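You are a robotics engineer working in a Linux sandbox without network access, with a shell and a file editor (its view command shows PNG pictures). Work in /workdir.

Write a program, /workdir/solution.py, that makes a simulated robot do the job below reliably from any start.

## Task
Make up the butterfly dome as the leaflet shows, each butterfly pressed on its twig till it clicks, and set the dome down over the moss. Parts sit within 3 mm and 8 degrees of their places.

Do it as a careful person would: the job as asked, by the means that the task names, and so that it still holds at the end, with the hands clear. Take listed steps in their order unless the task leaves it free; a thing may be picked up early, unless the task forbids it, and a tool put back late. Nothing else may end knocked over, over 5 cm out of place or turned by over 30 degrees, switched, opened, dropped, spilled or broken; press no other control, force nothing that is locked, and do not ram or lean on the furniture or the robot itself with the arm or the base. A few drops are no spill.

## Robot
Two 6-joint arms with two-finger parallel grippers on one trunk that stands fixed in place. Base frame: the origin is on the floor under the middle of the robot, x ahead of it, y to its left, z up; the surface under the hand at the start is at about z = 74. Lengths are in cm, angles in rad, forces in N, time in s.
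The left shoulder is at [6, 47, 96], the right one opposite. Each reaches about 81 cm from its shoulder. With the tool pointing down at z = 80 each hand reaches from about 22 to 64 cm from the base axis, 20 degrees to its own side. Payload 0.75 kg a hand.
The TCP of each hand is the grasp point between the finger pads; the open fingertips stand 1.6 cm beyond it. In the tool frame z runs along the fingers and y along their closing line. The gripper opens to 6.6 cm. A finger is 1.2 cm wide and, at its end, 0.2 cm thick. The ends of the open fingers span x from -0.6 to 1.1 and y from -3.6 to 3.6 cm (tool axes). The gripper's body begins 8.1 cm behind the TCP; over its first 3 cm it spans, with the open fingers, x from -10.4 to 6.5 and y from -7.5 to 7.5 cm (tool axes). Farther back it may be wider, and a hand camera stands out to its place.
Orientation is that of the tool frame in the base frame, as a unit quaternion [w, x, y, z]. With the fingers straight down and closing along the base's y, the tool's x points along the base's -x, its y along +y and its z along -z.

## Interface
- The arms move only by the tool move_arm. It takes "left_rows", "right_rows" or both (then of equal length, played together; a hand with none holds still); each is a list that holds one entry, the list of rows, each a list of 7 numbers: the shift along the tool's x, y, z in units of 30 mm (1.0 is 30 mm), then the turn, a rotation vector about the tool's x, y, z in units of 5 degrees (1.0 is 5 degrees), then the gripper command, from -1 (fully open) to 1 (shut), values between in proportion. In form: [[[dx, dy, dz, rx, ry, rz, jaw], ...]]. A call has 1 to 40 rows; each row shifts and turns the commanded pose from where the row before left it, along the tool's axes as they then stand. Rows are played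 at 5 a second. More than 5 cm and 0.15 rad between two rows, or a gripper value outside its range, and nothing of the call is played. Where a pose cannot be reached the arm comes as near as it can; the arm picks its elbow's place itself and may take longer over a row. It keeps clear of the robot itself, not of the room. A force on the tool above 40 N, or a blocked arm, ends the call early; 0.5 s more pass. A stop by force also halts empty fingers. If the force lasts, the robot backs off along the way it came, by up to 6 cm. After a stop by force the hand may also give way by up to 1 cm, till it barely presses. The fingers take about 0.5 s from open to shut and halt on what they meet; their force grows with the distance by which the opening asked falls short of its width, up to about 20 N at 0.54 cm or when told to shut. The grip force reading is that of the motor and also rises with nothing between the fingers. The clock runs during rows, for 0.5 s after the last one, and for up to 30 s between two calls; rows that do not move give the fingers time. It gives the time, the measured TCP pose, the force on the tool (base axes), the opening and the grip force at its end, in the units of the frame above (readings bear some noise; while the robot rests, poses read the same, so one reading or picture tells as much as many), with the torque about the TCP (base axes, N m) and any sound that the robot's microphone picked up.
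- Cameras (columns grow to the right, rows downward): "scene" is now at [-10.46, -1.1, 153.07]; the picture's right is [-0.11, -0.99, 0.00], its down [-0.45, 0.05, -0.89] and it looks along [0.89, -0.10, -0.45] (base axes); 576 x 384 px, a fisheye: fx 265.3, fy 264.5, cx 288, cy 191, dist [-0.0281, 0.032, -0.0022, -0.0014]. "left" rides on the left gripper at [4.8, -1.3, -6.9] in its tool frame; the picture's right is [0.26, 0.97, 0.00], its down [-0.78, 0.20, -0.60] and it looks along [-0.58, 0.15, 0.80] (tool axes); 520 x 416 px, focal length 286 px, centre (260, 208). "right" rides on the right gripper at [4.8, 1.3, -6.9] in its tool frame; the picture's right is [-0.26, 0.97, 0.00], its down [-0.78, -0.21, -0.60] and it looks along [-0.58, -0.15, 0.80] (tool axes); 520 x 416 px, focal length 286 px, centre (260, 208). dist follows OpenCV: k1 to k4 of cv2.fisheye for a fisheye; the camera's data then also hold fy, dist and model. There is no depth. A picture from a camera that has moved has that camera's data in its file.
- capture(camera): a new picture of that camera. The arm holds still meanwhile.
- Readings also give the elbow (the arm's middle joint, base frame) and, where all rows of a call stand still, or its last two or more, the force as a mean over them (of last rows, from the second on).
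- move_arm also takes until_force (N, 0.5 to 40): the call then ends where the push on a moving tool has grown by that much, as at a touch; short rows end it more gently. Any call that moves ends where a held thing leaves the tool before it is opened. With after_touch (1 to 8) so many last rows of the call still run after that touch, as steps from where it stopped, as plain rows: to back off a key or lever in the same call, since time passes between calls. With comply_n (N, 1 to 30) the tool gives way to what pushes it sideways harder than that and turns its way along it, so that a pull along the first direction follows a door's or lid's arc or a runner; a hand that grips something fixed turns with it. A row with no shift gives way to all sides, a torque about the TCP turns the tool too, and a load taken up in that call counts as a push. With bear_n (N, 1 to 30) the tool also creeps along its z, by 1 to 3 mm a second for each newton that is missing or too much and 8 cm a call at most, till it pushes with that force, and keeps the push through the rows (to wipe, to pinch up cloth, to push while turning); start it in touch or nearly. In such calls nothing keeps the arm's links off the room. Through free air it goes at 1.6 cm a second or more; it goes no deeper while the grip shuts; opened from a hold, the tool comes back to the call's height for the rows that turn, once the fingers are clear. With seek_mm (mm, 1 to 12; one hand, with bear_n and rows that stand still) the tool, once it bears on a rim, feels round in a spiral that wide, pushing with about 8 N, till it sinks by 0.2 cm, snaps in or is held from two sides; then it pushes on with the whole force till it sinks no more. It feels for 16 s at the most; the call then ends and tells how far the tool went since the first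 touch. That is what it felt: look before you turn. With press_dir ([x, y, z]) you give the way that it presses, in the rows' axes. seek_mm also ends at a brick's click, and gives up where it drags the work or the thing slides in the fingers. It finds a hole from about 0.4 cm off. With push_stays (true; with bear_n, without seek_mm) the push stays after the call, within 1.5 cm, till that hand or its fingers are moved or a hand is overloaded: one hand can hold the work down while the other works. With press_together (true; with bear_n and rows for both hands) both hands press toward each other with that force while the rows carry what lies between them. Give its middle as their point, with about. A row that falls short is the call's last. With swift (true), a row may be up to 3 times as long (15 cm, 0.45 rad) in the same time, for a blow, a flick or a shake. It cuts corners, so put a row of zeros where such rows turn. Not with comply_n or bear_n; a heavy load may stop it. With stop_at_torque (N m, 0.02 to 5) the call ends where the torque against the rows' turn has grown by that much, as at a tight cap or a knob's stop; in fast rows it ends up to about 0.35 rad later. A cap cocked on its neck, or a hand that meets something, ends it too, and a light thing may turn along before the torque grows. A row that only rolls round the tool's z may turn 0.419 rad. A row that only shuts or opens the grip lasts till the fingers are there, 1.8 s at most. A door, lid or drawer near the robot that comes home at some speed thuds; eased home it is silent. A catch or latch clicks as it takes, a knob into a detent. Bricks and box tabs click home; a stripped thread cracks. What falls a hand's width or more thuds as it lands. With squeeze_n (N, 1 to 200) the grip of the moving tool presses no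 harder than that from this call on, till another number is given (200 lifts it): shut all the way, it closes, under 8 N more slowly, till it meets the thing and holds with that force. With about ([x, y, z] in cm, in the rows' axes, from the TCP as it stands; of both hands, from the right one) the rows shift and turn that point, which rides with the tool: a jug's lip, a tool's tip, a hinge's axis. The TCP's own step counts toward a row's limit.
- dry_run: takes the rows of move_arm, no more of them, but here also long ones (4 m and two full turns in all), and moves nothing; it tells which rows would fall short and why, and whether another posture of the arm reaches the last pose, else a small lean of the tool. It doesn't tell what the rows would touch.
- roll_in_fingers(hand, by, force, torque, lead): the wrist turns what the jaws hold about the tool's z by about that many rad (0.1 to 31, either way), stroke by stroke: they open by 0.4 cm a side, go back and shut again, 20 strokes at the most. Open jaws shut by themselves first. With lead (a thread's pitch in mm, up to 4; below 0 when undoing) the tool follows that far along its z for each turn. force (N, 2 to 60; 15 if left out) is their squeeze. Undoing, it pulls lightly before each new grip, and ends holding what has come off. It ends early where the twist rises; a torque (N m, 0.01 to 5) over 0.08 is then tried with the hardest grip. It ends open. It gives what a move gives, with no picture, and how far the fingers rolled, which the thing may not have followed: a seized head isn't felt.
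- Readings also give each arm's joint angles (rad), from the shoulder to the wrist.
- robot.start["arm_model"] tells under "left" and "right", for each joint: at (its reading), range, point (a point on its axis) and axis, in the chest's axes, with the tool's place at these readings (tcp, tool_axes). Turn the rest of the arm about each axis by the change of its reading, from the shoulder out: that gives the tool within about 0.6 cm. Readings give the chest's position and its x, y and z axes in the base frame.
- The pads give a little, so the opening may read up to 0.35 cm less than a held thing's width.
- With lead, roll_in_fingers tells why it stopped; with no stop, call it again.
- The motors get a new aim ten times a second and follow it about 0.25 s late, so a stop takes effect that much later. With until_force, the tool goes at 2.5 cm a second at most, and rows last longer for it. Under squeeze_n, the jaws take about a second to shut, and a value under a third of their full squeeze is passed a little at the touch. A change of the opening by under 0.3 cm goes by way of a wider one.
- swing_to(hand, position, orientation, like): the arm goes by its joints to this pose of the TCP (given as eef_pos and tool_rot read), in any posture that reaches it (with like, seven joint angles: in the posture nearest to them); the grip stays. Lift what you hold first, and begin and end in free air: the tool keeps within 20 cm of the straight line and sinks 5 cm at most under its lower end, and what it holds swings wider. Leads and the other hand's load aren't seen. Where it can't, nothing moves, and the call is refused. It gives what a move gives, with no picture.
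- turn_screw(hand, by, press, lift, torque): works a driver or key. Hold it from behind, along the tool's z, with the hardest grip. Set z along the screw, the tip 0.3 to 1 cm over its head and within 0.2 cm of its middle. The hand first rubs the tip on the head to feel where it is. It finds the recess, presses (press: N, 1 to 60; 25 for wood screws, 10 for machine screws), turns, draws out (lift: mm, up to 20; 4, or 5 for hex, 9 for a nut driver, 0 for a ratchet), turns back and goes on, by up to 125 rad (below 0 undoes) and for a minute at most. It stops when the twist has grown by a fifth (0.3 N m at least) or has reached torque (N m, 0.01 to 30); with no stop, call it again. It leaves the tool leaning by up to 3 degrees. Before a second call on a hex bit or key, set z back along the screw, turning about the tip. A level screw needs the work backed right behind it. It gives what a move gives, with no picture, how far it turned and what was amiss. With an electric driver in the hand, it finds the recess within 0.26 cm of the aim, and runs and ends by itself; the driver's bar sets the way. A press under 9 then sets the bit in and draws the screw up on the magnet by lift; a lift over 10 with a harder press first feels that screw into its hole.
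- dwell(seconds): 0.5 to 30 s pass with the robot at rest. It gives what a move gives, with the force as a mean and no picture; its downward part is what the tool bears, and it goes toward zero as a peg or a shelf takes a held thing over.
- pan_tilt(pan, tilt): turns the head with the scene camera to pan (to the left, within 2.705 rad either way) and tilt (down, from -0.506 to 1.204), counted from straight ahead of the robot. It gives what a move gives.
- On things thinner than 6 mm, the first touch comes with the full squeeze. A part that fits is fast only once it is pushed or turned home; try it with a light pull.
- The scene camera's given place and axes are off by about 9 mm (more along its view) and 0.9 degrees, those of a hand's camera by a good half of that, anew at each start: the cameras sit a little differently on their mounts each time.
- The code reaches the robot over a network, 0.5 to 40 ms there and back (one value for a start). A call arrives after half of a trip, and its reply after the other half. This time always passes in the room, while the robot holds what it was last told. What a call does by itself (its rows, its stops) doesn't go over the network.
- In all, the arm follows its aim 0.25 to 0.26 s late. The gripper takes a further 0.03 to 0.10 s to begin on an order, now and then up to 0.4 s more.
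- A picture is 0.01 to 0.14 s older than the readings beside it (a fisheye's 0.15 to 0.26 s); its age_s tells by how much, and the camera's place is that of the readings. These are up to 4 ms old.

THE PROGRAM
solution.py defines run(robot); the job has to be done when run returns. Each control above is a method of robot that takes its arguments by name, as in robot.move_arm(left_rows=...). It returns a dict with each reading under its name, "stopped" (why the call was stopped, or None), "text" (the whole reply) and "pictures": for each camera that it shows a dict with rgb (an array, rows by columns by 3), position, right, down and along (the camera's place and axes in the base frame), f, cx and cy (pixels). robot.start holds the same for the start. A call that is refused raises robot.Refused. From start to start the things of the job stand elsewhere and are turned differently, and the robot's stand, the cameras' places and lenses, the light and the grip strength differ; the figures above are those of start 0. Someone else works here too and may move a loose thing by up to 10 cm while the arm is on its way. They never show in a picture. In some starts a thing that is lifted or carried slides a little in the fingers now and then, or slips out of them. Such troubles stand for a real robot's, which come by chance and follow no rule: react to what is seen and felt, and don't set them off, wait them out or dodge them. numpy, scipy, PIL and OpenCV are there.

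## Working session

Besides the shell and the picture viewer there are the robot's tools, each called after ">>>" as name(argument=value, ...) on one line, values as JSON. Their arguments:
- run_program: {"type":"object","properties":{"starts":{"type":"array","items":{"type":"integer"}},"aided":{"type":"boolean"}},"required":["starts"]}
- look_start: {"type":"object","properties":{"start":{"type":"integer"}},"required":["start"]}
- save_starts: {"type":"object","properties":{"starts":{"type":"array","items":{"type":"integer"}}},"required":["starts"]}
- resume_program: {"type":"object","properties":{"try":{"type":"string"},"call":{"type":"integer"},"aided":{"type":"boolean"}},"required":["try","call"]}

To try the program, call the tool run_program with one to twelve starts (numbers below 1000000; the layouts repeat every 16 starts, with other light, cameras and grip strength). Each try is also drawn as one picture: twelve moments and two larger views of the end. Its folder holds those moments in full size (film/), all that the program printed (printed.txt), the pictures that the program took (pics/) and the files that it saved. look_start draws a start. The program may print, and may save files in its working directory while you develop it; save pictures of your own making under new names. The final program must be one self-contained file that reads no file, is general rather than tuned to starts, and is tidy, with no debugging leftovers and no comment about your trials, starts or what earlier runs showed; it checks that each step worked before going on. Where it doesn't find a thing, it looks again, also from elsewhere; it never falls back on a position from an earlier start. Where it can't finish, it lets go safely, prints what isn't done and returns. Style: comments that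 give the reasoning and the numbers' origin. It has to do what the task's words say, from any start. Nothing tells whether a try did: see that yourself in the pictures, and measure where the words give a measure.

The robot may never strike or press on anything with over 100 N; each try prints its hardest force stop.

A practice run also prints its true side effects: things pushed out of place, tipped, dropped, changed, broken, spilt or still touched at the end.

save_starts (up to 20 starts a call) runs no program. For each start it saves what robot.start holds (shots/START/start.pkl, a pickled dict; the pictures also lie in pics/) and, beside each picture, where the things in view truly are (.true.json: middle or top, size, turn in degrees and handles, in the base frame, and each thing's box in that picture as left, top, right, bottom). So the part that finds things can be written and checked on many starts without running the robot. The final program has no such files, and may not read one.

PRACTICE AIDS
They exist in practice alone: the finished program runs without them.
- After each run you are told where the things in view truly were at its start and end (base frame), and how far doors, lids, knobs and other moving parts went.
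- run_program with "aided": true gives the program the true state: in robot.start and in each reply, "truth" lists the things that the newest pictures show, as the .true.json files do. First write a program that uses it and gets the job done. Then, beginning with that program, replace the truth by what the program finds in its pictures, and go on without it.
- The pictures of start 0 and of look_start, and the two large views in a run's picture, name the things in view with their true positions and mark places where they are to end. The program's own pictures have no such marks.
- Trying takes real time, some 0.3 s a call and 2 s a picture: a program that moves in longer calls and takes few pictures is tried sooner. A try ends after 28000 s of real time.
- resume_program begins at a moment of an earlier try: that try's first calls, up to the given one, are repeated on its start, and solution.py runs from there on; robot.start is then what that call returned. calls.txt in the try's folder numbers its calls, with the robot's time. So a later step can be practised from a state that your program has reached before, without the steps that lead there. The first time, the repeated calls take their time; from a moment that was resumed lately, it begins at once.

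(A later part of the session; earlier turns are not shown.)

```bash
cd /workdir; cat src/b1_kit.py src/c_vision.py
```

```text
def block(radius, bottom, top, half=(0, 0), at=(0, 0)):
    """What the hands keep out of: an upright cylinder or, with `half` its half sides, a rounded box."""
    return np.array([*at, (bottom + top) / 2, *half, (top - bottom) / 2, radius])


def block_gap(shape, points):
    """How far points, given in the block's frame, lie outside it (negative: inside)."""
    beyond = np.abs(points - shape[:3]) - shape[3:6]
    side = length(np.maximum(beyond[..., :2], 0)) - shape[6]
    return np.where((side > 0) & (beyond[..., 2] > 0), np.hypot(side, beyond[..., 2]), np.maximum(side, beyond[..., 2]))


def block_solid(shape):
    turns = (np.arange(16) + 0.5) * np.pi / 8
    round_ = np.stack([np.cos(turns), np.sin(turns)], axis=1)
    return Solid("", [shape[:3] + [x, y, z] for x, y in round_ * shape[6] + np.sign(round_) * shape[3:5]
                      for z in (-shape[5], shape[5])])


# ---------------------------------------------------------------- the kit
# Its sizes were measured by fitting outlines to close pictures. A part's origin is the middle
# of its foot and its z points up. The base's origin is the middle of the moss's top, x to the rear.

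TABLE_Z = 74.0  # given with the task
BOARD, TABLE, PLINTH = -2.4, -3.5, -0.8  # their tops, from the top of the moss
BOARD_AT, BOARD_HALF = np.array([-1.0, 0.0]), np.array([16.0, 33.0])
HOLES = {"rear": (5.0, 0), "middle": (-0.2, 0), "front": (-4.7, 0), "rear left": (2.5, 3.1),
         "rear right": (2.5, -3.1), "front left": (-2.1, 3.4), "front right": (-2.1, -3.4)}
PEG, PIN = 1.2, 0.8  # how deep a peg goes into its hole, and a twig's pin into its butterfly


class Kind:
    """A sort of thing: its looks, its bulk, where it is gripped and how it can rest.

    `grips` holds (height, width, headings); the headings are those of the tool that put the pads
    on good faces, or None for a round part. `rests` holds the leans (about y) at which it can rest.
    """

    def __init__(self, name, colour, solids, blocks, grips=(), rests=(0,), symmetry=0):
        self.name, self.colour, self.solids, self.blocks = name, colour, solids, blocks
        self.grips, self.rests = grips, np.radians(rests)
        self.symmetry = symmetry  # the turn after which it looks the same, 0 if it is round
        self.corners = np.concatenate([solid.corners for solid in solids])
        self.patch = np.concatenate([solid.corners for solid in solids if solid.colour == colour])
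        self.mark = (self.patch.min(0) + self.patch.max(0)) / 2  # the middle of its main colour


def twig(name, height):
    top = height - PIN
    solids = [lathe("bark", [(0.4, 0), (0.4, PEG)]), lathe("bark", [(0.655, PEG), (0.655, top)]),
              lathe("brass", [(0.32, top), (0.32, height - 0.18), (0.18, height)])]
    grips = [(z, 1.3, None) for z in np.arange(top - 0.9, 3.0, -1.0)]
    return Kind(name, "bark", solids, [block(0.66, 0, height)], grips, (0, 90))


def butterfly(colour):
    """The head points along x. The wings are egg-shaped plates, 0.36 thick, that rise by 0.24 rad."""
    turn = np.arange(24) * np.pi / 12
    solids = [lathe("black", [(0.72, 0), (0.72, 0.98)]),
              Solid("black", [(x, r * np.cos(a), 1.42 + r * np.sin(a))
                              for x, r in ((-1.05, 0.1), (0.3, 0.23), (1.0, 0.13)) for a in turn[::3]])]
    for middle, long, wide, heading, egg in (((0.587, 1.157), 1.027, 0.667, 0.87, 0),
                                             ((-0.694, 0.832), 0.754, 0.623, 2.424, 0.27)):
        edge = np.stack([long * np.cos(turn), wide * np.sin(turn) * (1 + egg * np.cos(turn))], axis=1)
        edge = edge @ about(2, heading)[:2, :2].T + middle
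        solids += [Solid(colour, [(x, side * (y - 0.043 * face), 1.065 + 0.244 * y + 0.175 * face)
                                  for x, y in edge for face in (-1, 1)]) for side in (-1, 1)]
    # From a fore wing to the opposite hind wing the grip passes over the socket, so a push doesn't tip it.
    grips = [(1.3, 4.1, np.radians([33, -33, 147, -147]))]
    blocks = [block(0.72, 0, 1), block(0.6, 0.9, 1.8, (0.85, 1.45), (0.05, 0))]
    return Kind(colour + " butterfly", colour, solids, blocks, grips, (0, 55, -55, 180), 2 * np.pi)


BASE = Kind("base", "moss",
            [lathe("moss", [(6.555, PLINTH), (6.555, -0.02)], 96)]
            + [lathe("hole", [(0.615, -0.015), (0.615, -0.005)], at=hole) for hole in HOLES.values()],
            [block(7.85, BOARD, PLINTH), block(6.6, PLINTH, 0)])
CRYSTAL = Kind("crystal", "purple",
               [lathe("purple", [(0.4, 0), (0.4, PEG)]), lathe("purple", [(0.79, PEG), (0.925, 4.06), (0, 5.4)], 6)],
               [block(0.93, 0, 5.4)], [(z, 1.6, np.arange(6) * np.pi / 3) for z in (3.3, 2.7)], (0, 87), np.pi / 3)
TOADSTOOL = Kind("toadstool", "red",
                 [lathe("cream", [(0.4, 0), (0.4, PEG)]), lathe("cream", [(0.645, PEG), (0.54, 2.5)]),
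                  lathe("red", [(1.12, 2.5), (1.2, 2.7), (1.14, 3.3), (0.9, 3.7), (0.51, 4.0), (0, 4.2)])],
                 [block(0.65, 0, 2.5), block(1.22, 2.5, 3.6), block(0.9, 3.6, 4.2)], [(2.9, 2.4, None)], (0, 77, 94))
LONG_TWIG, SHORT_TWIG = twig("long twig", 9.4), twig("short twig", 6.0)
YELLOW, PINK, BLUE, ORANGE = (butterfly(colour) for colour in ("yellow", "pink", "blue", "orange"))
# Of the dome only the brass shows well: the band round its rim, and its knob.
DOME = Kind("dome", "brass",
            [lathe("band", [(7.1, 0), (7.1, 0.4)], 96), lathe("brass", [(1.97, 13.77), (1.97, 13.94), (0.67, 14.17)]),
             lathe("brass", [(0.67, 13.9), (0.67, 14.75)]),
             lathe("brass", [(1.1, 14.75), (1.385, 15.05), (1.385, 16.2), (1.1, 16.5)])],
            [block(7.1, 0, 11.5), block(6.4, 11.5, 13), block(4.5, 13, 14), block(1.4, 14, 16.5)], [(15.6, 2.8, None)])
# In the base's frame: the two racks and four studs on the board; the board, its cleats and the table.
HOLDERS = [block(0.3, BOARD, -1.1, (11.7, 1.2), (-1.5, 16)), block(0.3, BOARD, -1.1, (9, 1.2), (-2, 25))]
HOLDERS += [block(0.7, BOARD, -1.4, at=(x, y)) for x in (-12, -4.5) for y in (-15, -23.5)]
GROUND = [block(0.1, TABLE, BOARD, BOARD_HALF, BOARD_AT), block(1, BOARD, -1.6, (8.2, 8.2)), block(200, -50, TABLE)]


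class Thing:
    def __init__(self, kind, pose):
        self.kind, self.pose = kind, pose

    @property
    def mark(self):
        return apply(self.pose, self.kind.mark)

# ---------------------------------------------------------------- pictures

# Pictures are balanced so that the board has this colour; the hues below hold after that.
BOARD_RGB = np.array([0.62, 0.68, 0.74])
# Per colour: the middle and half width of its hue (degrees), its saturation and its brightness.
COLOURS = {
    "red": (1, 11, (0.42, 2), (0.08, 9)),
    "orange": (22, 8, (0.52, 2), (0.26, 9)),
    "yellow": (51, 9, (0.48, 2), (0.2, 9)),
    "blue": (220, 16, (0.40, 2), (0.1, 9)),
    "pink": (331, 19, (0.20, 2), (0.2, 9)),
    "purple": (268, 26, (0.27, 2), (0.08, 9)),
    "moss": (88, 22, (0.33, 2), (0.05, 9)),
    "brass": (39, 12, (0.47, 2), (0.08, 9)),
    "band": (42, 22, (0.20, 2), (0.05, 0.52)),
    "bark": (27, 17, (0.30, 2), (0.04, 0.46)),
    "cream": (35, 180, (-1, 0.24), (0.24, 9)),
    "black": (0, 999, (-1, 0.36), (-1, 0.30)),
}


class View:
    """A picture with its camera's pose (x right, y down, z along)."""

    def __init__(self, picture, pose, blockers=()):
        self.rgb = np.asarray(picture["rgb"], np.float32)
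        self.pose = pose
        self.blockers = list(blockers)  # (pose, solids) of the fingers that were in front of it
        self.focal = np.array([picture["f"], picture.get("fy", picture["f"])])
        self.centre = np.array([picture["cx"], picture["cy"]]) - 0.5
        self.dist = picture.get("dist")
        self.size = np.array(self.rgb.shape[1::-1])
        self.balance(255 * BOARD_RGB)

    def balance(self, board_rgb):
        self.image = cv2.GaussianBlur(self.rgb * (BOARD_RGB / board_rgb).astype(np.float32), (0, 0), 0.7)
        self.masks = {}

    def mask(self, colour):
        """How well each pixel has this colour, from 0 to 1."""
        if colour == "hole":
            return 1 - self.mask("moss")
        if colour not in self.masks:
            middle, half, saturations, values = COLOURS[colour]
            hue, saturation, value = cv2.split(cv2.cvtColor(self.image, cv2.COLOR_RGB2HSV))
            saturation *= value / (value + 0.01)  # in the dark, grain alone looks like colour
            margins = [(half - np.abs(wrap(hue - middle, 360))) / 4,
                       (saturation - saturations[0]) / 0.1, (saturations[1] - saturation) / 0.1,
                       (value - values[0]) / 0.04, (values[1] - value) / 0.1]
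            if colour == "cream":  # pale like the board, but not bluish
                margins.append((self.image[..., 0] / (self.image[..., 2] + 1e-3) - 0.93) / 0.06)
            self.masks[colour] = np.clip(np.minimum.reduce(margins) + 0.5, 0, 1).astype(np.float32)
        return self.masks[colour]

    def project(self, points):
        local = apply(inverse(self.pose), points)
        flat = local[..., :2] / np.maximum(local[..., 2:], 0.5)
        if self.dist is not None:
            radius = np.maximum(length(flat), 1e-9)[..., None]
            flat = flat / radius * self._fisheye(np.arctan(radius))
        return flat * self.focal + self.centre

    def _fisheye(self, angle):
        return angle * np.polyval([*self.dist[::-1], 1], angle ** 2)

    def ray(self, pixels):
        flat = (np.asarray(pixels, float) - self.centre) / self.focal
        if self.dist is not None:
            radius, angles = np.maximum(length(flat), 1e-9)[..., None], np.linspace(0, 1.45, 300)
            flat = flat / radius * np.tan(np.interp(radius, self._fisheye(angles), angles))
        return unit(np.concatenate([flat, np.ones_like(flat[..., :1])], -1)) @ self.pose[:3, :3].T

    def at_height(self, pixels, z):
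        ray = self.ray(pixels)
        return self.pose[:3, 3] + ray * (z - self.pose[2, 3]) / np.minimum(ray[..., 2:], -1e-3)

    def frames(self, pixels, margin=3):
        return np.all((pixels >= margin) & (pixels <= self.size - 1 - margin), axis=-1)

    def sees(self, points, blockers=()):
        """Which of the points are in the picture, and behind neither the fingers nor the blockers."""
        seen = self.frames(self.project(points))
        for pose, solids in self.blockers + list(blockers):
            back = inverse(pose)
            eye, local = apply(back, self.pose[:3, 3]), apply(back, points)
            for solid in solids:
                seen &= ~solid.hides(eye, local)
        return seen

    def blobs(self, colour, join=3):
        """(middle, area) of each patch of a colour; gaps of `join` pixels are bridged."""
        mask = (self.mask(colour) > 0.5).astype(np.uint8)
        mask = cv2.morphologyEx(mask, cv2.MORPH_CLOSE, np.ones((join, join), np.uint8))
        _, _, stats, middles = cv2.connectedComponentsWithStats(mask)
        return list(zip(middles[1:], stats[1:, cv2.CC_STAT_AREA]))


def sample(image, pixels):
    pixels = np.asarray(pixels, np.float32)
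    if pixels.ndim == 2:
        return sample(image, pixels[None])[0] if len(pixels) else np.zeros((0,) + image.shape[2:])
    return cv2.remap(image, pixels[..., 0], pixels[..., 1], cv2.INTER_LINEAR, borderMode=cv2.BORDER_REPLICATE)


def outline(view, solids, pose, blockers=()):
    """The visible outline of a thing: points in its own frame, outward normals in the picture, colours."""
    rims = []
    for solid in solids:
        pixels = view.project(apply(pose, solid.corners))
        ring = cv2.convexHull(pixels.astype(np.float32), returnPoints=False)[:, 0]
        ring = np.append(ring, ring[0])
        sides = np.diff(pixels[ring], axis=0)
        normals = unit(sides[:, ::-1] * [1, -1])
        run = np.append(0, np.cumsum(length(sides)))
        steps = np.arange(1, run[-1], max(2, run[-1] / 250))
        side = np.searchsorted(run, steps) - 1
        share = ((steps - run[side]) / np.diff(run)[side])[:, None]
        points = solid.corners[ring[side]] * (1 - share) + solid.corners[ring[side + 1]] * share
        rims.append((points, normals[side], normals, np.sum(normals * pixels[ring[:-1]], axis=1)))
    points, normals = (np.concatenate([rim[k] for rim in rims]) for k in (0, 1))
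    owner = np.repeat(np.arange(len(solids)), [len(rim[0]) for rim in rims])
    colours = np.array([solid.colour for solid in solids])[owner]
    pixels, keep = view.project(apply(pose, points)), view.sees(apply(pose, points), blockers)
    eye = apply(inverse(pose), view.pose[:3, 3])
    for index, (solid, (_, _, sides, offsets)) in enumerate(zip(solids, rims)):
        # Over another solid of the thing there is an edge only in front of it and in another colour.
        over = (owner != index) & (np.max(pixels @ sides.T - offsets, axis=1) < 1)
        keep[over] &= (colours[over] != solid.colour) & ~solid.hides(eye, points[over])
    return points[keep], normals[keep], colours[keep]


def find_edges(view, pixels, normals, colours, reach):
    """Along each normal, where its colour ends: the offset in pixels and how clear the edge is (0 to 1)."""
    offsets = np.arange(-reach - 4, reach + 4.1, 0.5)
    lines = pixels[:, None] + offsets[:, None] * normals[:, None]
    inside = np.zeros(lines.shape[:2])
    for colour in set(colours):
        inside[colours == colour] = sample(view.mask(colour), lines[colours == colour])
    # The colour tells which edge it is (1 to 3 pixels to either side); the gradient, where exactly.
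    mean = cv2.blur(inside, (5, 1))
    drop = np.clip(mean[:, 3:-11] - mean[:, 11:-3], 0, 1)
    profile = sample(view.image, lines)
    slope = length(profile[:, 8:-6] - profile[:, 6:-8])
    offsets = offsets[7:-7]
    merit = drop * np.sqrt(slope) / (1 + (offsets / (reach + 1)) ** 2)
    peak = (slope[:, 1:-1] >= slope[:, :-2]) & (slope[:, 1:-1] >= slope[:, 2:])
    best = np.argmax(merit[:, 1:-1] * peak, axis=1) + 1
    row = np.arange(len(best))
    before, top, after = slope[row, best - 1], slope[row, best], slope[row, best + 1]
    fraction = np.clip((after - before) / np.maximum(2 * (2 * top - before - after), 1e-9), -0.5, 0.5)
    clear = np.clip(drop[row, best] / 0.35 - 0.6, 0, 1) * peak[row, best - 1]
    return offsets[best] + 0.5 * fraction, clear


class Fit:
    """The pose at which a thing's outline lies on the edges in some views.

    `spread` is how far the guess may be off: turns about, then shifts along, the axes of `frame`
    (by default the base's axes at the thing's origin). `reaches` are the search widths in pixels,
    one for each round. `shares` tells for each view how much of the outline found its edge.
    """

    def __init__(self, views, solids, guess, spread, blockers=(), frame=None, reaches=(12, 8, 5, 3, 2, 2)):
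        frame = make_pose(guess[:3, 3]) if frame is None else frame
        prior = np.diag(1 / np.square(spread))
        state, self.pose = np.zeros(6), guess
        for reach in reaches:
            pivot = apply(frame, state[3:])
            found = [self._edges(view, solids, blockers, reach, pivot, frame[:3, :3]) for view in views]
            slopes, gaps, clear = (np.concatenate(column) for column in zip(*found))
            step, noise = np.zeros(6), 0.5 + 0.4 * reach  # neighbouring edges err alike, so trust them little
            for width in (2 * reach, reach, 0.5 * reach, 0.3 * reach):
                weight = clear / (1 + ((gaps - slopes @ step) / (width + 0.4)) ** 2) ** 2 / noise ** 2
                self.information = slopes.T @ (slopes * weight[:, None])
                step = np.linalg.solve(self.information + prior, slopes.T @ (weight * gaps) - prior @ state)
            state += step
            self.pose = frame @ make_pose(state[3:], rot(state[:3])) @ inverse(frame) @ guess
        self.hits = np.array([np.sum((c > 0.3) & (np.abs(g - s @ step) < 1.3)) for s, g, c in found])
        self.counts = np.array([len(gaps) for _, gaps, _ in found])
        self.shares = self.hits / np.maximum(self.counts, 12)
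        self.share = self.hits.sum() / max(self.counts.sum(), 12)

    def _edges(self, view, solids, blockers, reach, pivot, axes):
        """Per outline point: how it moves along its normal with the pose, its gap to the edge, its weight."""
        points, normals, colours = outline(view, solids, self.pose, blockers)
        if not len(points):
            return np.zeros((0, 6)), np.zeros(0), np.zeros(0)
        points = apply(self.pose, points)
        pixels = view.project(points)
        slope = np.stack([np.sum((view.project(points + 1e-3 * axis) - pixels) * normals, axis=1) / 1e-3
                          for axis in np.eye(3)], axis=1)
        slopes = np.hstack([np.cross(points - pivot, slope) @ axes, slope @ axes])
        return (slopes, *find_edges(view, pixels, normals, colours, reach))
```

```bash
cd /workdir; cat src/d_arm.py src/e_space.py
```

```text
# ---------------------------------------------------------------- the arms

# From the robot's arm model: the upper arm runs 30 up and 6 ahead, the TCP is 20 beyond the wrist.
UPPER_ARM, CRANK, FOREARM, HAND = np.hypot(30, 6), np.arctan2(6, 30), 30.0, 20.0
# Joint ranges, with room for the readings' errors. The wrist stays bent, clear of its singularity.
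LOWEST = np.array([-2.0, -1.2, 0.55, -2.6, 0.25, -2.9])
HIGHEST = np.array([2.0, 1.17, 2.8, 2.6, 2.08, 2.9])
PARKED = np.array([0, -0.2, 1.6, 0, 1.5, 0])  # folded up ahead of its shoulder, clear of the board
# A joint ends behind its command by its sag, plus its friction against the way it went (both as
# measured in free moves; the shoulder's hold with the hand 54 out, and grow with that lever).
SAG = np.array([0, -0.019, -0.007, 0, 0, 0])
FRICTION = np.array([0.0022, 0.012, 0.007, 0.004, 0.0035, 0.004])
# A finger's sections, from its tip on: tool z, from x, to x, and its two faces' y beyond half the opening.
FINGER = np.array([(1.6, -0.13, 0.87, 0, 0.16), (-3.0, -1.62, 1.88, 0.39, 2.03),
                   (-4.4, -2.1, 3.1, 0.5, 2.6), (-7.5, -2.6, 3.1, 0.7, 3.2)])
PAD = np.array([0.35, 0, 0.7])  # the middle of the pads, in the tool's frame
OPEN = 6.6


def finger_solids(opening, grown=0.0):
    return [Solid("black", [(x, side * (opening / 2 + y), z + grown) for z, x0, x1, y0, y1 in FINGER[k:k + 2]
                            for x in (x0 - grown, x1 + grown) for y in (y0 - grown, y1 + grown)])
            for k in range(3) for side in (1, -1)]


def hand_balls(opening, camera):
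    """Balls (x, y, z, radius) that hold the hand; those of its body have 0.5 to spare."""
    balls = [(*(camera + [0.65, 0, -0.95]), 2.1), (-9, 0, -11.5, 3.6), (-5, 0, -12, 3.4)]
    balls += [(0, y, -10.2, 3.1) for y in (-5.4, -2.7, 0, 2.7, 5.4)] + [(0, 0, z, 4.2) for z in (-13, -17, -21)]
    for z in (1.38, 0.8, 0.1, -0.7, -1.7, -2.9, -4.4, -5.9, -7.4):
        x0, x1, y0, y1 = (np.interp(-z, -FINGER[:, 0], column) for column in FINGER.T[1:])
        radius = max((y1 - y0) / 2, 0.22)
        balls += [(x, side * (opening + y0 + y1) / 2, z, radius)
                  for x in (x0 + 0.8 * radius, x1 - 0.8 * radius) for side in (1, -1)]
    return np.array(balls)


def camera_pose(picture):
    axes = np.array([picture["right"], picture["down"], picture["along"]]).T
    return make_pose(picture["position"], Rotation.from_matrix(axes).as_matrix())


class Arm:
    """One arm. Its `joints` and `pose` are the true ones, as far as its calibration knows them."""

    def __init__(self, robot, side):
        self.robot, self.side = robot, side
        self.given_shoulder = np.array([6.0, 47 if side == "left" else -47, 96])
        self.read(robot.start)
        self.given_mount = inverse(self.reading) @ camera_pose(robot.start["pictures"][side])
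        self.errors = np.zeros(15)
        self.aim, self.jaw, self.on_track = self.reading, OPEN, False
        self.wish, self.sense, self.trim = self.motors, np.zeros(6), np.zeros(3)
        self.board_rgb = 255 * BOARD_RGB
        self.load, self.grip = None, None  # the thing in the hand, and its pose in the tool's frame

    def read(self, reply):
        self.reply = reply
        turn = Rotation.from_quat(np.roll(reply[self.side + "_tool_rot"], -1)).as_matrix()
        self.reading = make_pose(reply[self.side + "_eef_pos"], turn)
        self.motors = joints_for(self.reading, self.given_shoulder)
        self.opening = reply[self.side + "_grip_width"]

    @property
    def shoulder(self):
        return self.given_shoulder + self.errors[12:15]

    @property
    def mount(self):
        return make_pose(self.given_mount[:3, 3] + self.errors[9:12], self.given_mount[:3, :3] @ rot(self.errors[6:9]))

    @property
    def joints(self):
        return self.motors + self.errors[:6]

    @property
    def pose(self):
        return self.pose_at(self.joints)

    def pose_at(self, joints):
        return links(joints, self.shoulder)[1]

    def solve(self, poses):
        return joints_for(poses, self.shoulder)

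    def balls(self, joints, opening=None):
        """Middles and radii of balls that hold the arm: as it is, load and all, or empty and opened so far."""
        elbow, tool = links(joints, self.shoulder)
        hand = hand_balls(max(self.opening, self.jaw) if opening is None else opening, self.given_mount[:3, 3])
        if opening is None and self.load:
            hand = np.vstack([hand, load_balls(self.load.kind, self.grip)])
        wrist = apply(tool, [0, 0, -HAND])
        forearm = np.stack([elbow + share * (wrist - elbow) for share in np.arange(0, 1, 0.17)], axis=-2)
        return np.concatenate([forearm, apply(tool, hand[:, :3])], axis=-2), np.r_[[4.5] * 6, hand[:, 3]]

    def play(self, aims, **options):
        """Command these poses, a row each. The robot rounds rows, so they are rounded here and summed alike."""
        for first in range(0, len(aims), 40):
            rows = []
            for aim in aims[first:first + 40]:
                step = inverse(self.aim) @ aim
                shift, turn = step[:3, 3].round(2), rotvec(step[:3, :3]).round(3)
                self.aim = self.aim @ make_pose(shift, rot(turn))
                rows.append(np.r_[shift / 3, turn / (5 * DEG), 1 - 2 * self.jaw / OPEN].tolist())
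            self.read(self.robot.move_arm(**{self.side + "_rows": [rows]}, **options))
            # A row that falls short ends its call without a word; no push here strays that far.
            if self.reply["stopped"] or length(self.aim[:3, 3] - self.reading[:3, 3]) > 8:
                self.lose_track()
                raise Failed(f"the {self.side} arm was stopped: {self.reply['stopped'] or 'it fell short'}")

    def lose_track(self):
        """After a stop the commanded pose is known only roughly."""
        self.aim, self.wish, self.trim, self.on_track = self.reading, self.joints, np.zeros(3), False

    def regain_track(self):
        """Rows are relative, but a swing is absolute: one to where the hand is makes the command known."""
        turn = np.roll(Rotation.from_matrix(self.aim[:3, :3]).as_quat(), 1)
        self.read(self.robot.swing_to(hand=self.side, position=self.aim[:3, 3].tolist(), orientation=turn.tolist()))
        self.on_track = True

    def follow(self, way, rest=0):
        """Go through these joint angles, each joint commanded ahead by what friction takes from it."""
        aims = []
        for joints in way:
            self.sense = np.clip(self.sense + 4 * (joints - self.wish) / FRICTION, -1, 1)
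            self.wish = joints
            lead = SAG + self.sense * FRICTION
            lead[1] *= length(apply(self.pose_at(joints), [0, 0, -10])[:2] - self.shoulder[:2]) / 54
            aims.append(shifted(links(joints - self.errors[:6] + lead, self.given_shoulder)[1], self.trim))
        self.play(aims + aims[-1:] * rest)

    def glide(self, goal, step=0.5):
        """Go straight to a pose, `step` a row."""
        start = self.pose_at(self.wish)
        shift, turn = goal[:3, 3] - start[:3, 3], rotvec(goal[:3, :3] @ start[:3, :3].T)
        shares = np.linspace(0, 1, 2 + int(max(length(shift), 15 * length(turn)) / step))[1:, None]
        way = self.solve(make_pose(start[:3, 3] + shares * shift, rot(shares * turn) @ start[:3, :3]))
        if slack(way).min() < min(-0.12, slack(self.wish)):
            raise Failed(f"the {self.side} arm doesn't reach that far")
        self.follow(way)

    def steer(self, goal, point, step=0.15, gain=0.35):
        """Glide to a pose, and learn from where a point of the tool's frame ends up how to aim the next glide."""
        self.glide(goal, step)
        miss = apply(goal, point) - apply(self.pose, point)
        self.trim = np.clip(self.trim + gain * miss, -0.7, 0.7)
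        # The waist stands still while the hand goes down, so it has to be urged past its friction.
        self.sense[0] = np.clip(miss @ about(2, self.wish[0])[:, 1] / 0.06, -1, 1)
        return miss

    def set_jaw(self, opening, **options):
        self.jaw = opening
        self.play([self.aim] * 5, **options)

    def heard(self, sound):
        return any(line.startswith("heard") and sound in line for line in self.reply["text"].splitlines())


def links(joints, shoulder):
    """The elbow's place and the tool's pose, for one set of joint angles or a stack of them."""
    waist, lift, elbow, roll, pitch, spin = np.moveaxis(joints, -1, 0)
    upper, fore = about(2, waist) @ about(1, lift + CRANK), about(2, waist) @ about(1, lift + elbow)
    tool = fore @ about(2, roll) @ about(1, pitch) @ about(2, spin)
    bend = shoulder + UPPER_ARM * upper[..., 2]
    return bend, make_pose(bend + FOREARM * fore[..., 2] + HAND * tool[..., 2], tool)


def joints_for(poses, shoulder):
    """The joint angles for poses. Out of reach the elbow comes out straight, which is out of its range."""
    x, y, z = np.moveaxis(apply(poses, [0, 0, -HAND]) - shoulder, -1, 0)
    bend = np.arccos(np.clip((x * x + y * y + z * z - UPPER_ARM ** 2 - FOREARM ** 2) / (2 * UPPER_ARM * FOREARM), -1, 1))
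    slope = np.arctan2(np.hypot(x, y), z) - np.arctan2(FOREARM * np.sin(bend), UPPER_ARM + FOREARM * np.cos(bend))
    waist = np.arctan2(y, x)
    hand = np.swapaxes(about(2, waist) @ about(1, slope + bend), -1, -2) @ poses[..., :3, :3]
    return np.stack([waist, slope - CRANK, bend + CRANK, np.arctan2(hand[..., 1, 2], hand[..., 0, 2]),
                     np.arccos(np.clip(hand[..., 2, 2], -1, 1)), np.arctan2(hand[..., 2, 1], -hand[..., 2, 0])], axis=-1)


def slack(joints):
    """How far the joints are from the nearest end of a range (negative: beyond it)."""
    return np.min(np.minimum(joints - LOWEST, HIGHEST - joints), axis=-1)


def tool_turn(heading, tilt):
    """Fingers down, then tilted ahead toward the heading; they close level, with the camera beneath them."""
    return about(2, heading) @ about(1, np.pi - np.asarray(tilt))


def load_balls(kind, grip):
    """Balls that hold a carried thing, in the tool's frame."""
    balls = []
    for shape in kind.blocks:
        radius = length(shape[3:5]) + shape[6]
        size = min(radius, 1.0)
        turns = np.linspace(0, 2 * np.pi, 1 + int(4 * (radius - size)), endpoint=False)
        for z in shape[2] + np.linspace(-1, 1, 1 + int(shape[5])) * max(shape[5] - 0.7 * size, 0):
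            balls += [(*apply(grip, [(radius - size) * np.cos(a), (radius - size) * np.sin(a), z]), size) for a in turns]
    return np.array(balls)


# ---------------------------------------------------------------- getting about

class Space:
    """What is known to be where, and how the arms get about in it."""

    def __init__(self, robot):
        self.robot = robot
        self.arms = [Arm(robot, "left"), Arm(robot, "right")]
        self.base = None
        self.things = []

    def other(self, arm):
        return self.arms[arm is self.arms[0]]

    def standing(self, without=()):
        return [thing for thing in self.things if thing not in [*without, *(arm.load for arm in self.arms)]]

    def obstacles(self, without=(), caution=True):
        """(pose, blocks) of all that is in the way; with caution, also of where something may be."""
        found = [(thing.pose, thing.kind.blocks) for thing in self.standing(without)]
        if self.base:
            found.append((self.base.pose, BASE.blocks + HOLDERS + GROUND))
        if caution:
            # The robot's own platform, which it won't let a hand near, and the shelves over the table.
            found.append((np.eye(4), [block(1, 0, 86, (16, 90)), block(1, 130, 200, (30, 90), (95, 0))]))
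            if not any(thing.kind is DOME for thing in self.things):  # it is 17.6 over the table, somewhere
                found.append((np.eye(4), [block(300, 0, TABLE_Z + 17.6)]))
            if self.base:  # behind the board the leaflet leans back, 27 high; beside it are baskets, 10 high
                found.append((self.base.pose, [
                    block(1, TABLE, 7, (10, 60), (31, 0)), block(1, TABLE, 24, (10, 60), (35, 0)),
                    block(1, TABLE, 6, (12, 12), (18, 51)), block(1, TABLE, 6, (12, 12), (18, -51))]))
        return found

    def gaps(self, middles, radii, obstacles, arm=None):
        """For each set of balls, how far it is from the obstacles and from an arm, up to 4."""
        gaps = np.full(len(middles), 4.0)
        if not len(middles):
            return gaps
        low, high = middles.min(0), middles.max(0)
        for pose, shapes in obstacles:
            back = inverse(pose)
            for shape in shapes:  # only the balls that come near it at all are worked out
                near = block_gap(shape, apply(back, (low + high) / 2)) < length(high - low) / 2 + radii + 4
                if near.any():
                    gap = block_gap(shape, apply(back, middles[:, near])) - radii[near]
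                    gaps = np.minimum(gaps, gap.min(axis=1))
        for middle, radius in zip(*arm.balls(arm.joints)) if arm else ():
            gaps = np.minimum(gaps, np.min(length(middles - middle) - radii, axis=1) - radius)
        return gaps

    def clearance(self, arm, joints, opening=None, without=(), alone=False):
        """For each set of joint angles, how far the arm is from all else; alone, not counting the other arm."""
        middles, radii = arm.balls(joints, opening)
        gaps = self.gaps(middles, radii, self.obstacles(without))
        # The robot keeps its arms some centimetres apart by itself, and would stop short.
        return gaps if alone else np.minimum(gaps, self.gaps(middles, radii + 3, [], self.other(arm)))

    def route(self, arm, goal):
        """A way by the joints to the goal, lifted at the shoulder as far as needed, and its want of room."""
        best = None
        heights = arm.pose_at(np.array([arm.wish, goal]))[:, 2, 3]
        for rise in (0, 0.06, 0.12, 0.2, 0.3, 0.45):
            lifts = np.maximum(rise - (heights - heights.min()) / 120, 0)[:, None] * np.eye(6)[1]
            stops, way = [arm.wish, arm.wish - lifts[0], goal - lifts[1], goal], [arm.wish]
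            for start, end in zip(stops, stops[1:]):
                # At most 0.04 rad a row at the long links (3 cm), and 0.11 rad for all joints together.
                change = np.abs(end - start)
                rows = int(np.ceil(max(length(change[:3] * [1, 1, 0.6]) / 0.04, change.sum() / 0.11)))
                way += list(np.linspace(start, end, rows + 1)[1:])
            way = np.array(way)
            gaps, places = self.clearance(arm, way), arm.pose_at(way)[:, :3, 3]
            # A moving hand strays by up to 2.5; near the way's ends it can't have more room than they have.
            needed = np.minimum.reduce([np.full(len(way), 2.5)] + [
                gaps[end] - 0.2 + 0.25 * length(places - places[end]) for end in (0, -1)])
            want = np.max(needed - gaps)
            if best is None or want < best[1]:
                best = way, want
            if want <= 0:
                break
        return best

    def travel(self, arm, goal):
        way, want = self.route(arm, goal)
        if want > 0 and goal is not PARKED and self.park(self.other(arm)):
            way, want = self.route(arm, goal)
        if want > 1.5:
            raise Failed(f"the {arm.side} arm has no free way")
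        arm.trim = np.zeros(3)
        arm.follow(way, rest=1)
        if length(arm.pose[:3, 3] - arm.pose_at(goal)[:3, 3]) > 2.5:
            arm.lose_track()
            raise Failed(f"the {arm.side} arm didn't get where it was sent")
        if not arm.on_track and self.clearance(arm, arm.joints[None])[0] > 3:
            arm.regain_track()

    def park(self, arm):
        """Get an arm out of the way. Tells whether it had to move."""
        away = length(arm.wish - PARKED) > 0.2 or not arm.on_track
        if away:
            self.travel(arm, PARKED)
        return away
```

```bash
cd /workdir; cat src/f_look.py src/h_work.py src/i_job.py
```

```text
# ---------------------------------------------------------------- looking

SIGHT = unit(np.array([0, -0.25, 1]))  # in a hand's picture, the middle of what its fingers leave free
HOLDER_SOLIDS = [block_solid(shape) for shape in HOLDERS]


def spread(turn, shift, spin=None):
    return np.array([turn, turn, turn if spin is None else spin, shift, shift, shift])


def pose_gap(poses, pose):
    return np.concatenate([rotvec(poses[..., :3, :3] @ pose[:3, :3].T), poses[..., :3, 3] - pose[:3, 3]], axis=-1)


def weights_of(fit, floor):
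    """A matrix that scales a pose's gap to a fit by the fit's certainty, which is never better than the floor."""
    doubt = inverse(fit.information + 1e-6 * np.eye(6)) + np.diag(floor ** 2)
    return np.linalg.cholesky(inverse(doubt)).T


class Eyes(Space):
    """Finds the base, calibrates the arms on it, and finds and measures the parts."""

    def snap(self, arm):
        picture = self.robot.capture(camera=arm.side)["pictures"][arm.side]
        view = View(picture, np.eye(4))
        view.arm, view.motors, view.opening = arm, arm.motors, arm.opening
        self.orient(view)
        other = self.other(arm)
        view.blockers.append((other.pose, finger_solids(other.opening, 0.08)))
        return view

    def orient(self, view):
        """Give a hand's view its pose by the present calibration, and balance its colours on the board."""
        arm = view.arm
        tool = arm.pose_at(view.motors + arm.errors[:6])
        view.pose, view.blockers = tool @ arm.mount, [(tool, finger_solids(view.opening, 0.08))]
        spots = apply(self.base.pose, [(x, y, BOARD) for x in range(-14, 13, 2) for y in range(-30, 31, 2)
                                       if np.hypot(x, y) > 11])
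        colours = sample(view.rgb, view.project(spots[view.sees(spots)]))
        colours = colours[(colours[:, 2] > 0.85 * colours[:, 0]) & (colours[:, 1] > 70)]  # not wood, not a hand
        if len(colours) > 15:  # the brighter part of it is out of the shadows
            arm.board_rgb = np.median(colours[colours[:, 1] >= np.quantile(colours[:, 1], 0.3)], axis=0)
        view.balance(arm.board_rgb)

    def look(self, arm, target, distance, slope, heading=None, across=None, without=()):
        """Take a picture of a point from as near as can be to this distance and slope (down from level).

        The line of sight is to have the given heading, or to cross the heading `across` squarely.
        """
        natural = np.arctan2(*(target - arm.shoulder)[1::-1])
        headings, tilts, stretches = (grid.ravel() for grid in np.meshgrid(
            natural + np.radians(np.arange(-90, 91, 10)), np.radians(np.arange(-30, 71, 7)), [1, 1.2, 1.45, 1.8, 2.3]))
        turns = tool_turn(headings, tilts)
        reach = apply(arm.mount, distance * stretches[:, None] * SIGHT)
        joints = arm.solve(make_pose(target - np.einsum("nij,nj->ni", turns, reach), turns))
        stretches, joints = stretches[slack(joints) > 0], joints[slack(joints) > 0]
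        eyes = (arm.pose_at(joints) @ arm.mount)[:, :3, 3]
        rays = unit(target - eyes)
        headings = np.arctan2(rays[:, 1], rays[:, 0])
        cost = np.log(stretches) + 1.5 * np.abs(np.arcsin(-rays[:, 2]) - slope) + 0.03 * length(joints - arm.wish)
        if heading is not None:
            cost += np.abs(wrap(headings - heading))
        if across is not None:
            cost += 2 * np.cos(headings - across) ** 2
        sight = target - rays[:, None] * np.arange(1.5, distance - 4, 0.8)[:, None]
        seen = self.gaps(sight, np.zeros(sight.shape[1]), self.obstacles(without, caution=False), self.other(arm))
        cost += 1.5 * np.clip(0.6 - seen, 0, 1)
        cost[self.clearance(arm, joints, OPEN) < 1.5] = np.inf
        for best in np.argsort(cost)[:8]:
            if np.isfinite(cost[best]) and self.route(arm, joints[best])[1] <= 0:
                arm.jaw = OPEN
                self.travel(arm, joints[best])
                return self.snap(arm)
        raise Failed(f"the {arm.side} hand has nowhere to look from")

    def fit(self, views, kind, guess, doubt, without=(), **options):
        """Fit a part, minding what stands in front of it."""
        blockers = [(self.base.pose, [BASE.solids[0], *HOLDER_SOLIDS])] if kind is not BASE else []
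        blockers += [(thing.pose, thing.kind.solids) for thing in self.things
                     if thing not in without and length(thing.mark - guess[:3, 3]) < 20]
        return Fit(views, kind.solids, guess, doubt, blockers, **options)

    def find_base(self):
        """Roughly, with the head camera: the patch of moss green that is as large as the moss."""
        for pan, tilt in ((0, 0.9), (0.4, 0.8), (-0.4, 0.8), (0, 0.6)):
            self.robot.pan_tilt(pan=pan, tilt=tilt)
            picture = self.robot.capture(camera="scene")["pictures"]["scene"]
            view = View(picture, camera_pose(picture))
            grey = np.median(view.rgb[view.rgb.sum(axis=2) > 200], axis=0)  # walls and board are nearly grey
            view.balance(grey * BOARD_RGB / BOARD_RGB[1])
            fits = []
            for middle, area in view.blobs("moss"):
                place = view.at_height(middle, TABLE_Z - TABLE)
                expected = cv2.contourArea(cv2.convexHull(view.project(BASE.patch + place).astype(np.float32)))
                if 0.5 < area / expected < 1.5 and length(place[:2]) < 80:
                    fits.append(Fit([view], BASE.solids[:1], make_pose(place), np.array([0.01] * 3 + [2, 2, 0.1])))
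            best = max(fits, key=lambda fit: fit.share, default=None)
            if best and best.share > 0.5:
                self.base = Thing(BASE, make_pose(best.pose[:3, 3]))
                return
        raise Failed("the mossy base is nowhere to be seen")

    def sight_base(self, view):
        """Note in a view where the base and the hand's own fingertips are, in the camera's frame."""
        places = [view.at_height(middle, self.base.pose[2, 3]) for middle, area in view.blobs("moss") if area > 1500]
        turns = [about(2, yaw) @ self.base.pose[:3, :3] for yaw in (0, -0.3, 0.3)]
        guesses = [self.base.pose] + [make_pose(place, turn) for place in places for turn in turns
                                      if length(place - self.base.mark) < 10]
        view.sightings = {}
        fit = max((Fit([view], BASE.solids, guess, spread(0.05, 2, 0.2), reaches=(25, 20, 16, 12, 12, 8, 5, 3, 2, 2))
                   for guess in guesses), key=lambda fit: fit.share)
        if fit.share > 0.65 and fit.counts[0] > 200:
            view.sightings["base"] = inverse(view.pose) @ fit.pose, weights_of(fit, spread(0.002, 0.05))
        tool, view.blockers = view.blockers[0][0], []
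        fit = Fit([view], finger_solids(view.opening)[:2], tool, spread(0.01, 0.5), frame=tool,
                  blockers=[(tool, finger_solids(view.opening, 0.5)[2:])], reaches=(45, 35, 25, 20, 16, 12, 8, 5, 3, 2, 2))
        if fit.share > 0.8:
            view.sightings["fingers"] = inverse(view.pose) @ fit.pose, weights_of(fit, spread(0.02, 0.1))

    def calibrate(self, views):
        """Find the arms' errors and the base's pose that explain all sightings, and pose the views anew."""
        # How far off they may be: joints, camera turn, camera place, shoulder (from the task's figures).
        doubts = np.r_[[0.01] * 3, [0.04] * 3, [0.007] * 3, [0.5] * 3, [0.3] * 3]
        start = np.r_[self.arms[0].errors, self.arms[1].errors, self.base.pose[:3, 3], yaw_of(self.base.pose)]

        def misfits(values):
            self.arms[0].errors, self.arms[1].errors = values[:15], values[15:30]
            self.base.pose = make_pose(values[30:33], about(2, values[33]))
            rows = [values[:30] / np.tile(doubts, 2), (values[30:] - start[30:]) / [2, 2, 0.2, 0.3]]
            for view in views:
                camera = view.arm.pose_at(view.motors + view.arm.errors[:6]) @ view.arm.mount
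                for what, (seen, weights) in view.sightings.items():
                    rows.append(weights @ (pose_gap(camera @ seen, self.base.pose) if what == "base"
                                           else pose_gap(view.arm.mount @ seen, np.eye(4))))
            return np.concatenate(rows)

        misfits(least_squares(misfits, start, loss="soft_l1", f_scale=3, x_scale="jac").x)
        for arm, before in zip(self.arms, (start[:6], start[15:21])):
            arm.wish = arm.wish + arm.errors[:6] - before
        for view in views:
            self.orient(view)

    def survey(self):
        """Calibrate each arm on the base from all sides; the same pictures show the whole board."""
        views = []
        for arm, side in zip(self.arms, (1, -1)):
            self.park(self.other(arm))
            natural = np.arctan2(*(self.base.mark - arm.shoulder)[1::-1])
            for x, y, distance, slope, heading in ((0, 0, 30, 60, 0), (0, 0, 27, 50, 50), (0, 0, 27, 55, -50),
                                                   (-12, 4, 32, 75, -20), (-12, 20, 34, 75, 20), (-2, 28, 34, 65, 60),
                                                   (8, 22, 34, 65, -10), (10, 6, 32, 60, 10)):
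                target = apply(self.base.pose, [x, side * y, 0])
                views.append(self.look(arm, target, distance, slope * DEG, natural + side * heading * DEG))
                self.sight_base(views[-1])
                self.calibrate(views)
            if sum("base" in view.sightings for view in views if view.arm is arm) < 2:
                raise Failed(f"the {arm.side} hand can't make out the base")
        return views

    def register(self, views):
        """The base sits loosely: measure it anew, then take up what is left of each camera's error on it."""
        fit = self.fit(views, BASE, self.base.pose, np.array([1e-4, 1e-4, 0.03, 0.2, 0.2, 1e-3]), reaches=(8, 5, 3, 2))
        if fit.share > 0.5:
            self.base.pose = fit.pose
        for view in views:
            fit = self.fit([view], BASE, self.base.pose, spread(0.003, 0.06), reaches=(4, 3, 2))
            if fit.share > 0.5:
                view.pose = self.base.pose @ inverse(fit.pose) @ view.pose


# ---------------------------------------------------------------- picking and placing

SPARE = 1.4  # how much wider than a part the fingers open
BACK = 5.5  # from this far back along the fingers, the hand's camera has the part in full view


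def grips_for(kind, height, headings, tilt):
    """Poses of the tool, in a part's frame, that have it between the pads."""
    turns = tool_turn(headings, tilt)
    across = kind.patch @ turns[:, :, 1].T
    middles = [0, 0, height] + turns[:, :, 1] * (across.max(axis=0) + across.min(axis=0))[:, None] / 2
    return make_pose(middles - turns @ PAD, turns)


def backed(poses, distance):
    return poses @ make_pose([0, 0, -distance])


def raised(poses, height):
    return shifted(poses, height * UP)


class Seat:
    """Where a part belongs: at a point of the base or of a twig, entered from `depth` above."""

    def __init__(self, name, kind, holder, point, depth):
        self.name, self.kind, self.holder, self.point, self.depth = name, kind, holder, point, depth
        self.thing = None


class Hands(Eyes):
    """Plans grips, and picks up and seats parts."""

    def goal(self, seat):
        holder = seat.holder.thing if seat.holder else self.base
        return make_pose(apply(holder.pose, seat.point), swing(UP, holder.pose[:3, 2]) @ self.base.pose[:3, :3])

    def merit(self, arm, tools, opening, lift, without):
        """How good these poses are to take hold at or to let go at; below 0 they won't do."""
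        joints = arm.solve(np.stack([tools, backed(tools, 2), backed(tools, BACK), raised(tools, lift)]))
        room = slack(joints).min(axis=0)
        merit, usable = np.full(len(tools), -np.inf), room > 0
        gaps = [self.clearance(arm, stage[usable], opening, without, alone=True) for stage in joints]
        gap = np.min(gaps, axis=0)
        # Room counts most. A wrist that is rolled far or nearly straight steers less well.
        comfort = 1 + np.minimum(room[usable], 0.2) * 2 - 0.1 * np.abs(joints[0, usable, 3])
        merit[usable] = np.tanh(gap / 0.7) * comfort
        return merit

    def best_placing(self, arm, thing, tool_in_part, opening, seat):
        """The best pose of the tool for seating a part that is held so, and its merit."""
        kind = thing.kind
        spins = np.zeros(1) if kind.symmetry > np.pi else np.radians(np.arange(0, 360, 6))
        tools = self.goal(seat) @ make_pose([0, 0, 0], about(2, spins)) @ tool_in_part
        merit = self.merit(arm, tools, opening, seat.depth + 2.5, [thing])
        if kind.symmetry:  # a round peg goes in any way round, but rather as the leaflet shows it
            merit[np.abs(wrap(spins, kind.symmetry)) > 0.01] *= 0.5
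        return tools[np.argmax(merit)], merit.max()

    def plan(self, thing, seat):
        """The arm, the tool's pose in the part's frame and the opening that suit both its place and its seat."""
        best, kind = (0, None), thing.kind
        for arm, (height, width, headings) in itertools.product(self.arms, kind.grips):
            for tilt in np.radians(sorted(range(-40, 76, 5), key=lambda tilt: abs(tilt - 30))):
                # Tilted by 30 degrees, the hand's camera sees the part's foot and its seat best.
                liking = (1 - 0.25 * abs(tilt - 0.52)) * (1 - 0.02 * height)
                if 2 * liking < best[0]:
                    break
                grips = grips_for(kind, height, np.radians(np.arange(0, 360, 10)) if headings is None else headings, tilt)
                tools = thing.pose @ grips
                picking = self.merit(arm, tools, width + SPARE, 3, [thing])
                picking[np.abs(tools[:, 2, 1]) > 0.55] = -np.inf  # the fingers have to close about level
                for index in np.argsort(-picking)[:4 if kind.symmetry > np.pi else 1]:
                    if picking[index] > 0:
                        placing = self.best_placing(arm, thing, grips[index], width + SPARE, seat)[1]
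                        if liking * picking[index] * placing > best[0]:
                            best = liking * picking[index] * placing, (arm, grips[index], width)
        return best

    def pick(self, arm, thing, tool_in_part, width):
        self.park(self.other(arm))
        arm.jaw = width + SPARE
        self.travel(arm, arm.solve(backed(thing.pose @ tool_in_part, BACK)))
        fit = self.fit([self.snap(arm)], thing.kind, thing.pose, spread(0.03, 0.2, 0.1), [thing],
                       frame=make_pose(thing.mark))
        if fit.share < 0.4:
            raise Failed(f"the {thing.kind.name} isn't where it was")
        thing.pose = fit.pose
        for distance in (3.5, 2.2, 1.0, 0):
            arm.steer(backed(thing.pose @ tool_in_part, distance), PAD, 0.4, 0.6)
        arm.set_jaw(0, squeeze_n=6)
        arm.set_jaw(0, squeeze_n=200)
        if abs(arm.opening + 0.2 - width) > 0.6:
            raise Failed(f"the fingers closed to {arm.opening:.1f} on the {thing.kind.name}")
        arm.load, arm.grip = thing, inverse(arm.pose) @ thing.pose
        arm.glide(raised(arm.pose_at(arm.wish), 3), 0.25)
        self.measure_grip(arm, [self.snap(arm)], 0.1)

    def measure_grip(self, arm, views, doubt):
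        """See how the part sits in the fingers. They fix it across the pads, but it may slide or swing in them."""
        thing, tool = arm.load, arm.pose
        fit = self.fit(views, thing.kind, tool @ arm.grip, doubt * np.array([0.4, 1, 0.4, 2, 1, 2]), [thing],
                       frame=tool @ make_pose(PAD))
        if fit.share > 0.35:
            thing.pose, arm.grip = fit.pose, inverse(tool) @ fit.pose
        return fit

    def watch(self, arm, seat):
        """Look at the held part and its seat with both hands. Gives the part's offset from the seat."""
        arm.load.pose = arm.pose @ arm.grip
        views = [self.snap(each) for each in self.arms]
        self.register(views)
        self.measure_grip(arm, views, 0.1)
        if seat.holder:
            twig = seat.holder.thing
            fit = self.fit(views, twig.kind, twig.pose, spread(0.03, 0.05), [twig])
            if fit.share > 0.4:
                twig.pose = fit.pose
        return arm.load.pose[:3, 3] - self.goal(seat)[:3, 3]

    def seated_tool(self, arm, seat):
        """The pose of the tool that has the part in its seat, turned no more than that takes."""
        goal, held = self.goal(seat), (arm.pose_at(arm.wish) @ arm.grip)[:3, :3]
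        if arm.load.kind.symmetry < np.pi:
            goal[:3, :3] = swing(held[:, 2], goal[:3, 2]) @ held
        return goal @ inverse(arm.grip)

    def place(self, arm, seat, width):
        thing, watcher = arm.load, self.other(arm)
        tool, merit = self.best_placing(arm, thing, inverse(arm.grip), width + SPARE, seat)
        self.travel(arm, arm.solve(raised(tool, seat.depth + 2.5)))
        mouth = self.goal(seat)[:3, 3] + seat.depth * UP
        heading = np.arctan2(*(mouth - (arm.pose @ arm.mount)[:3, 3])[1::-1])
        if thing.kind is DOME:
            self.look(watcher, mouth - 4 * UP, 28, 30 * DEG, across=heading, without=self.things)
        else:
            self.look(watcher, mouth + 0.5 * UP, 17, (20 if seat.holder else 35) * DEG, across=heading)
        for attempt in range(6):
            self.watch(arm, seat)
            for height in (2, 1.6, 1.2, 0.8):
                arm.steer(raised(self.seated_tool(arm, seat), seat.depth + height), arm.grip[:3, 3])
            self.watch(arm, seat)
            tool = self.seated_tool(arm, seat)
            for height in (0.6, 0.4, 0.25):
                arm.steer(raised(tool, seat.depth + height), arm.grip[:3, 3])
            if self.lower(arm, tool, seat):
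                break
            self.watch(arm, seat)
            arm.glide(raised(tool, seat.depth + 2.5), 0.3)
        self.watch(arm, seat)
        arm.glide(tool, 0.3)
        arm.set_jaw(width + SPARE)
        arm.load = None
        arm.glide(raised(backed(tool, BACK), 1), 0.4)
        views = [self.snap(each) for each in self.arms]
        self.register(views)
        thing.pose = self.fit(views, thing.kind, thing.pose, spread(0.05, 0.2), [thing]).pose
        seat.thing = thing

    def lower(self, arm, tool, seat):
        for height in np.arange(seat.depth - 0.1, -3.1, -0.3):
            arm.glide(raised(tool, height), 0.1)
            above = (arm.pose @ arm.grip)[2, 3] - self.goal(seat)[2, 3]
            if arm.heard("click"):
                return True
            if above > seat.depth - 0.3 and above - height > 0.7:
                return False
            if above < 0.25 and above - height > 1.2 and not seat.holder:
                return True
        return True


# ---------------------------------------------------------------- the job

def leaflet():
    """The seats in the leaflet's order; within a step the far ones first, so that no hand reaches over a part."""
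    pegs = {hole: Seat(f"{kind.name} in the {hole} hole", kind, None, [*HOLES[hole], -PEG], PEG)
            for kind, hole in ((CRYSTAL, "rear"), (TOADSTOOL, "middle"), (TOADSTOOL, "front"),
                               (LONG_TWIG, "rear right"), (SHORT_TWIG, "front right"),
                               (LONG_TWIG, "rear left"), (SHORT_TWIG, "front left"))}
    pins = [Seat(f"{kind.name} on the {hole} twig", kind, pegs[hole], [0, 0, pegs[hole].kind.patch[:, 2].max()], PIN)
            for kind, hole in ((YELLOW, "front left"), (PINK, "front right"), (BLUE, "rear left"), (ORANGE, "rear right"))]
    # The dome's rim has to clear the highest butterflies, 10 over the plinth.
    return [*pegs.values(), *pins, Seat("dome over the moss", DOME, None, [0, 0, PLINTH], 10.2)]
```

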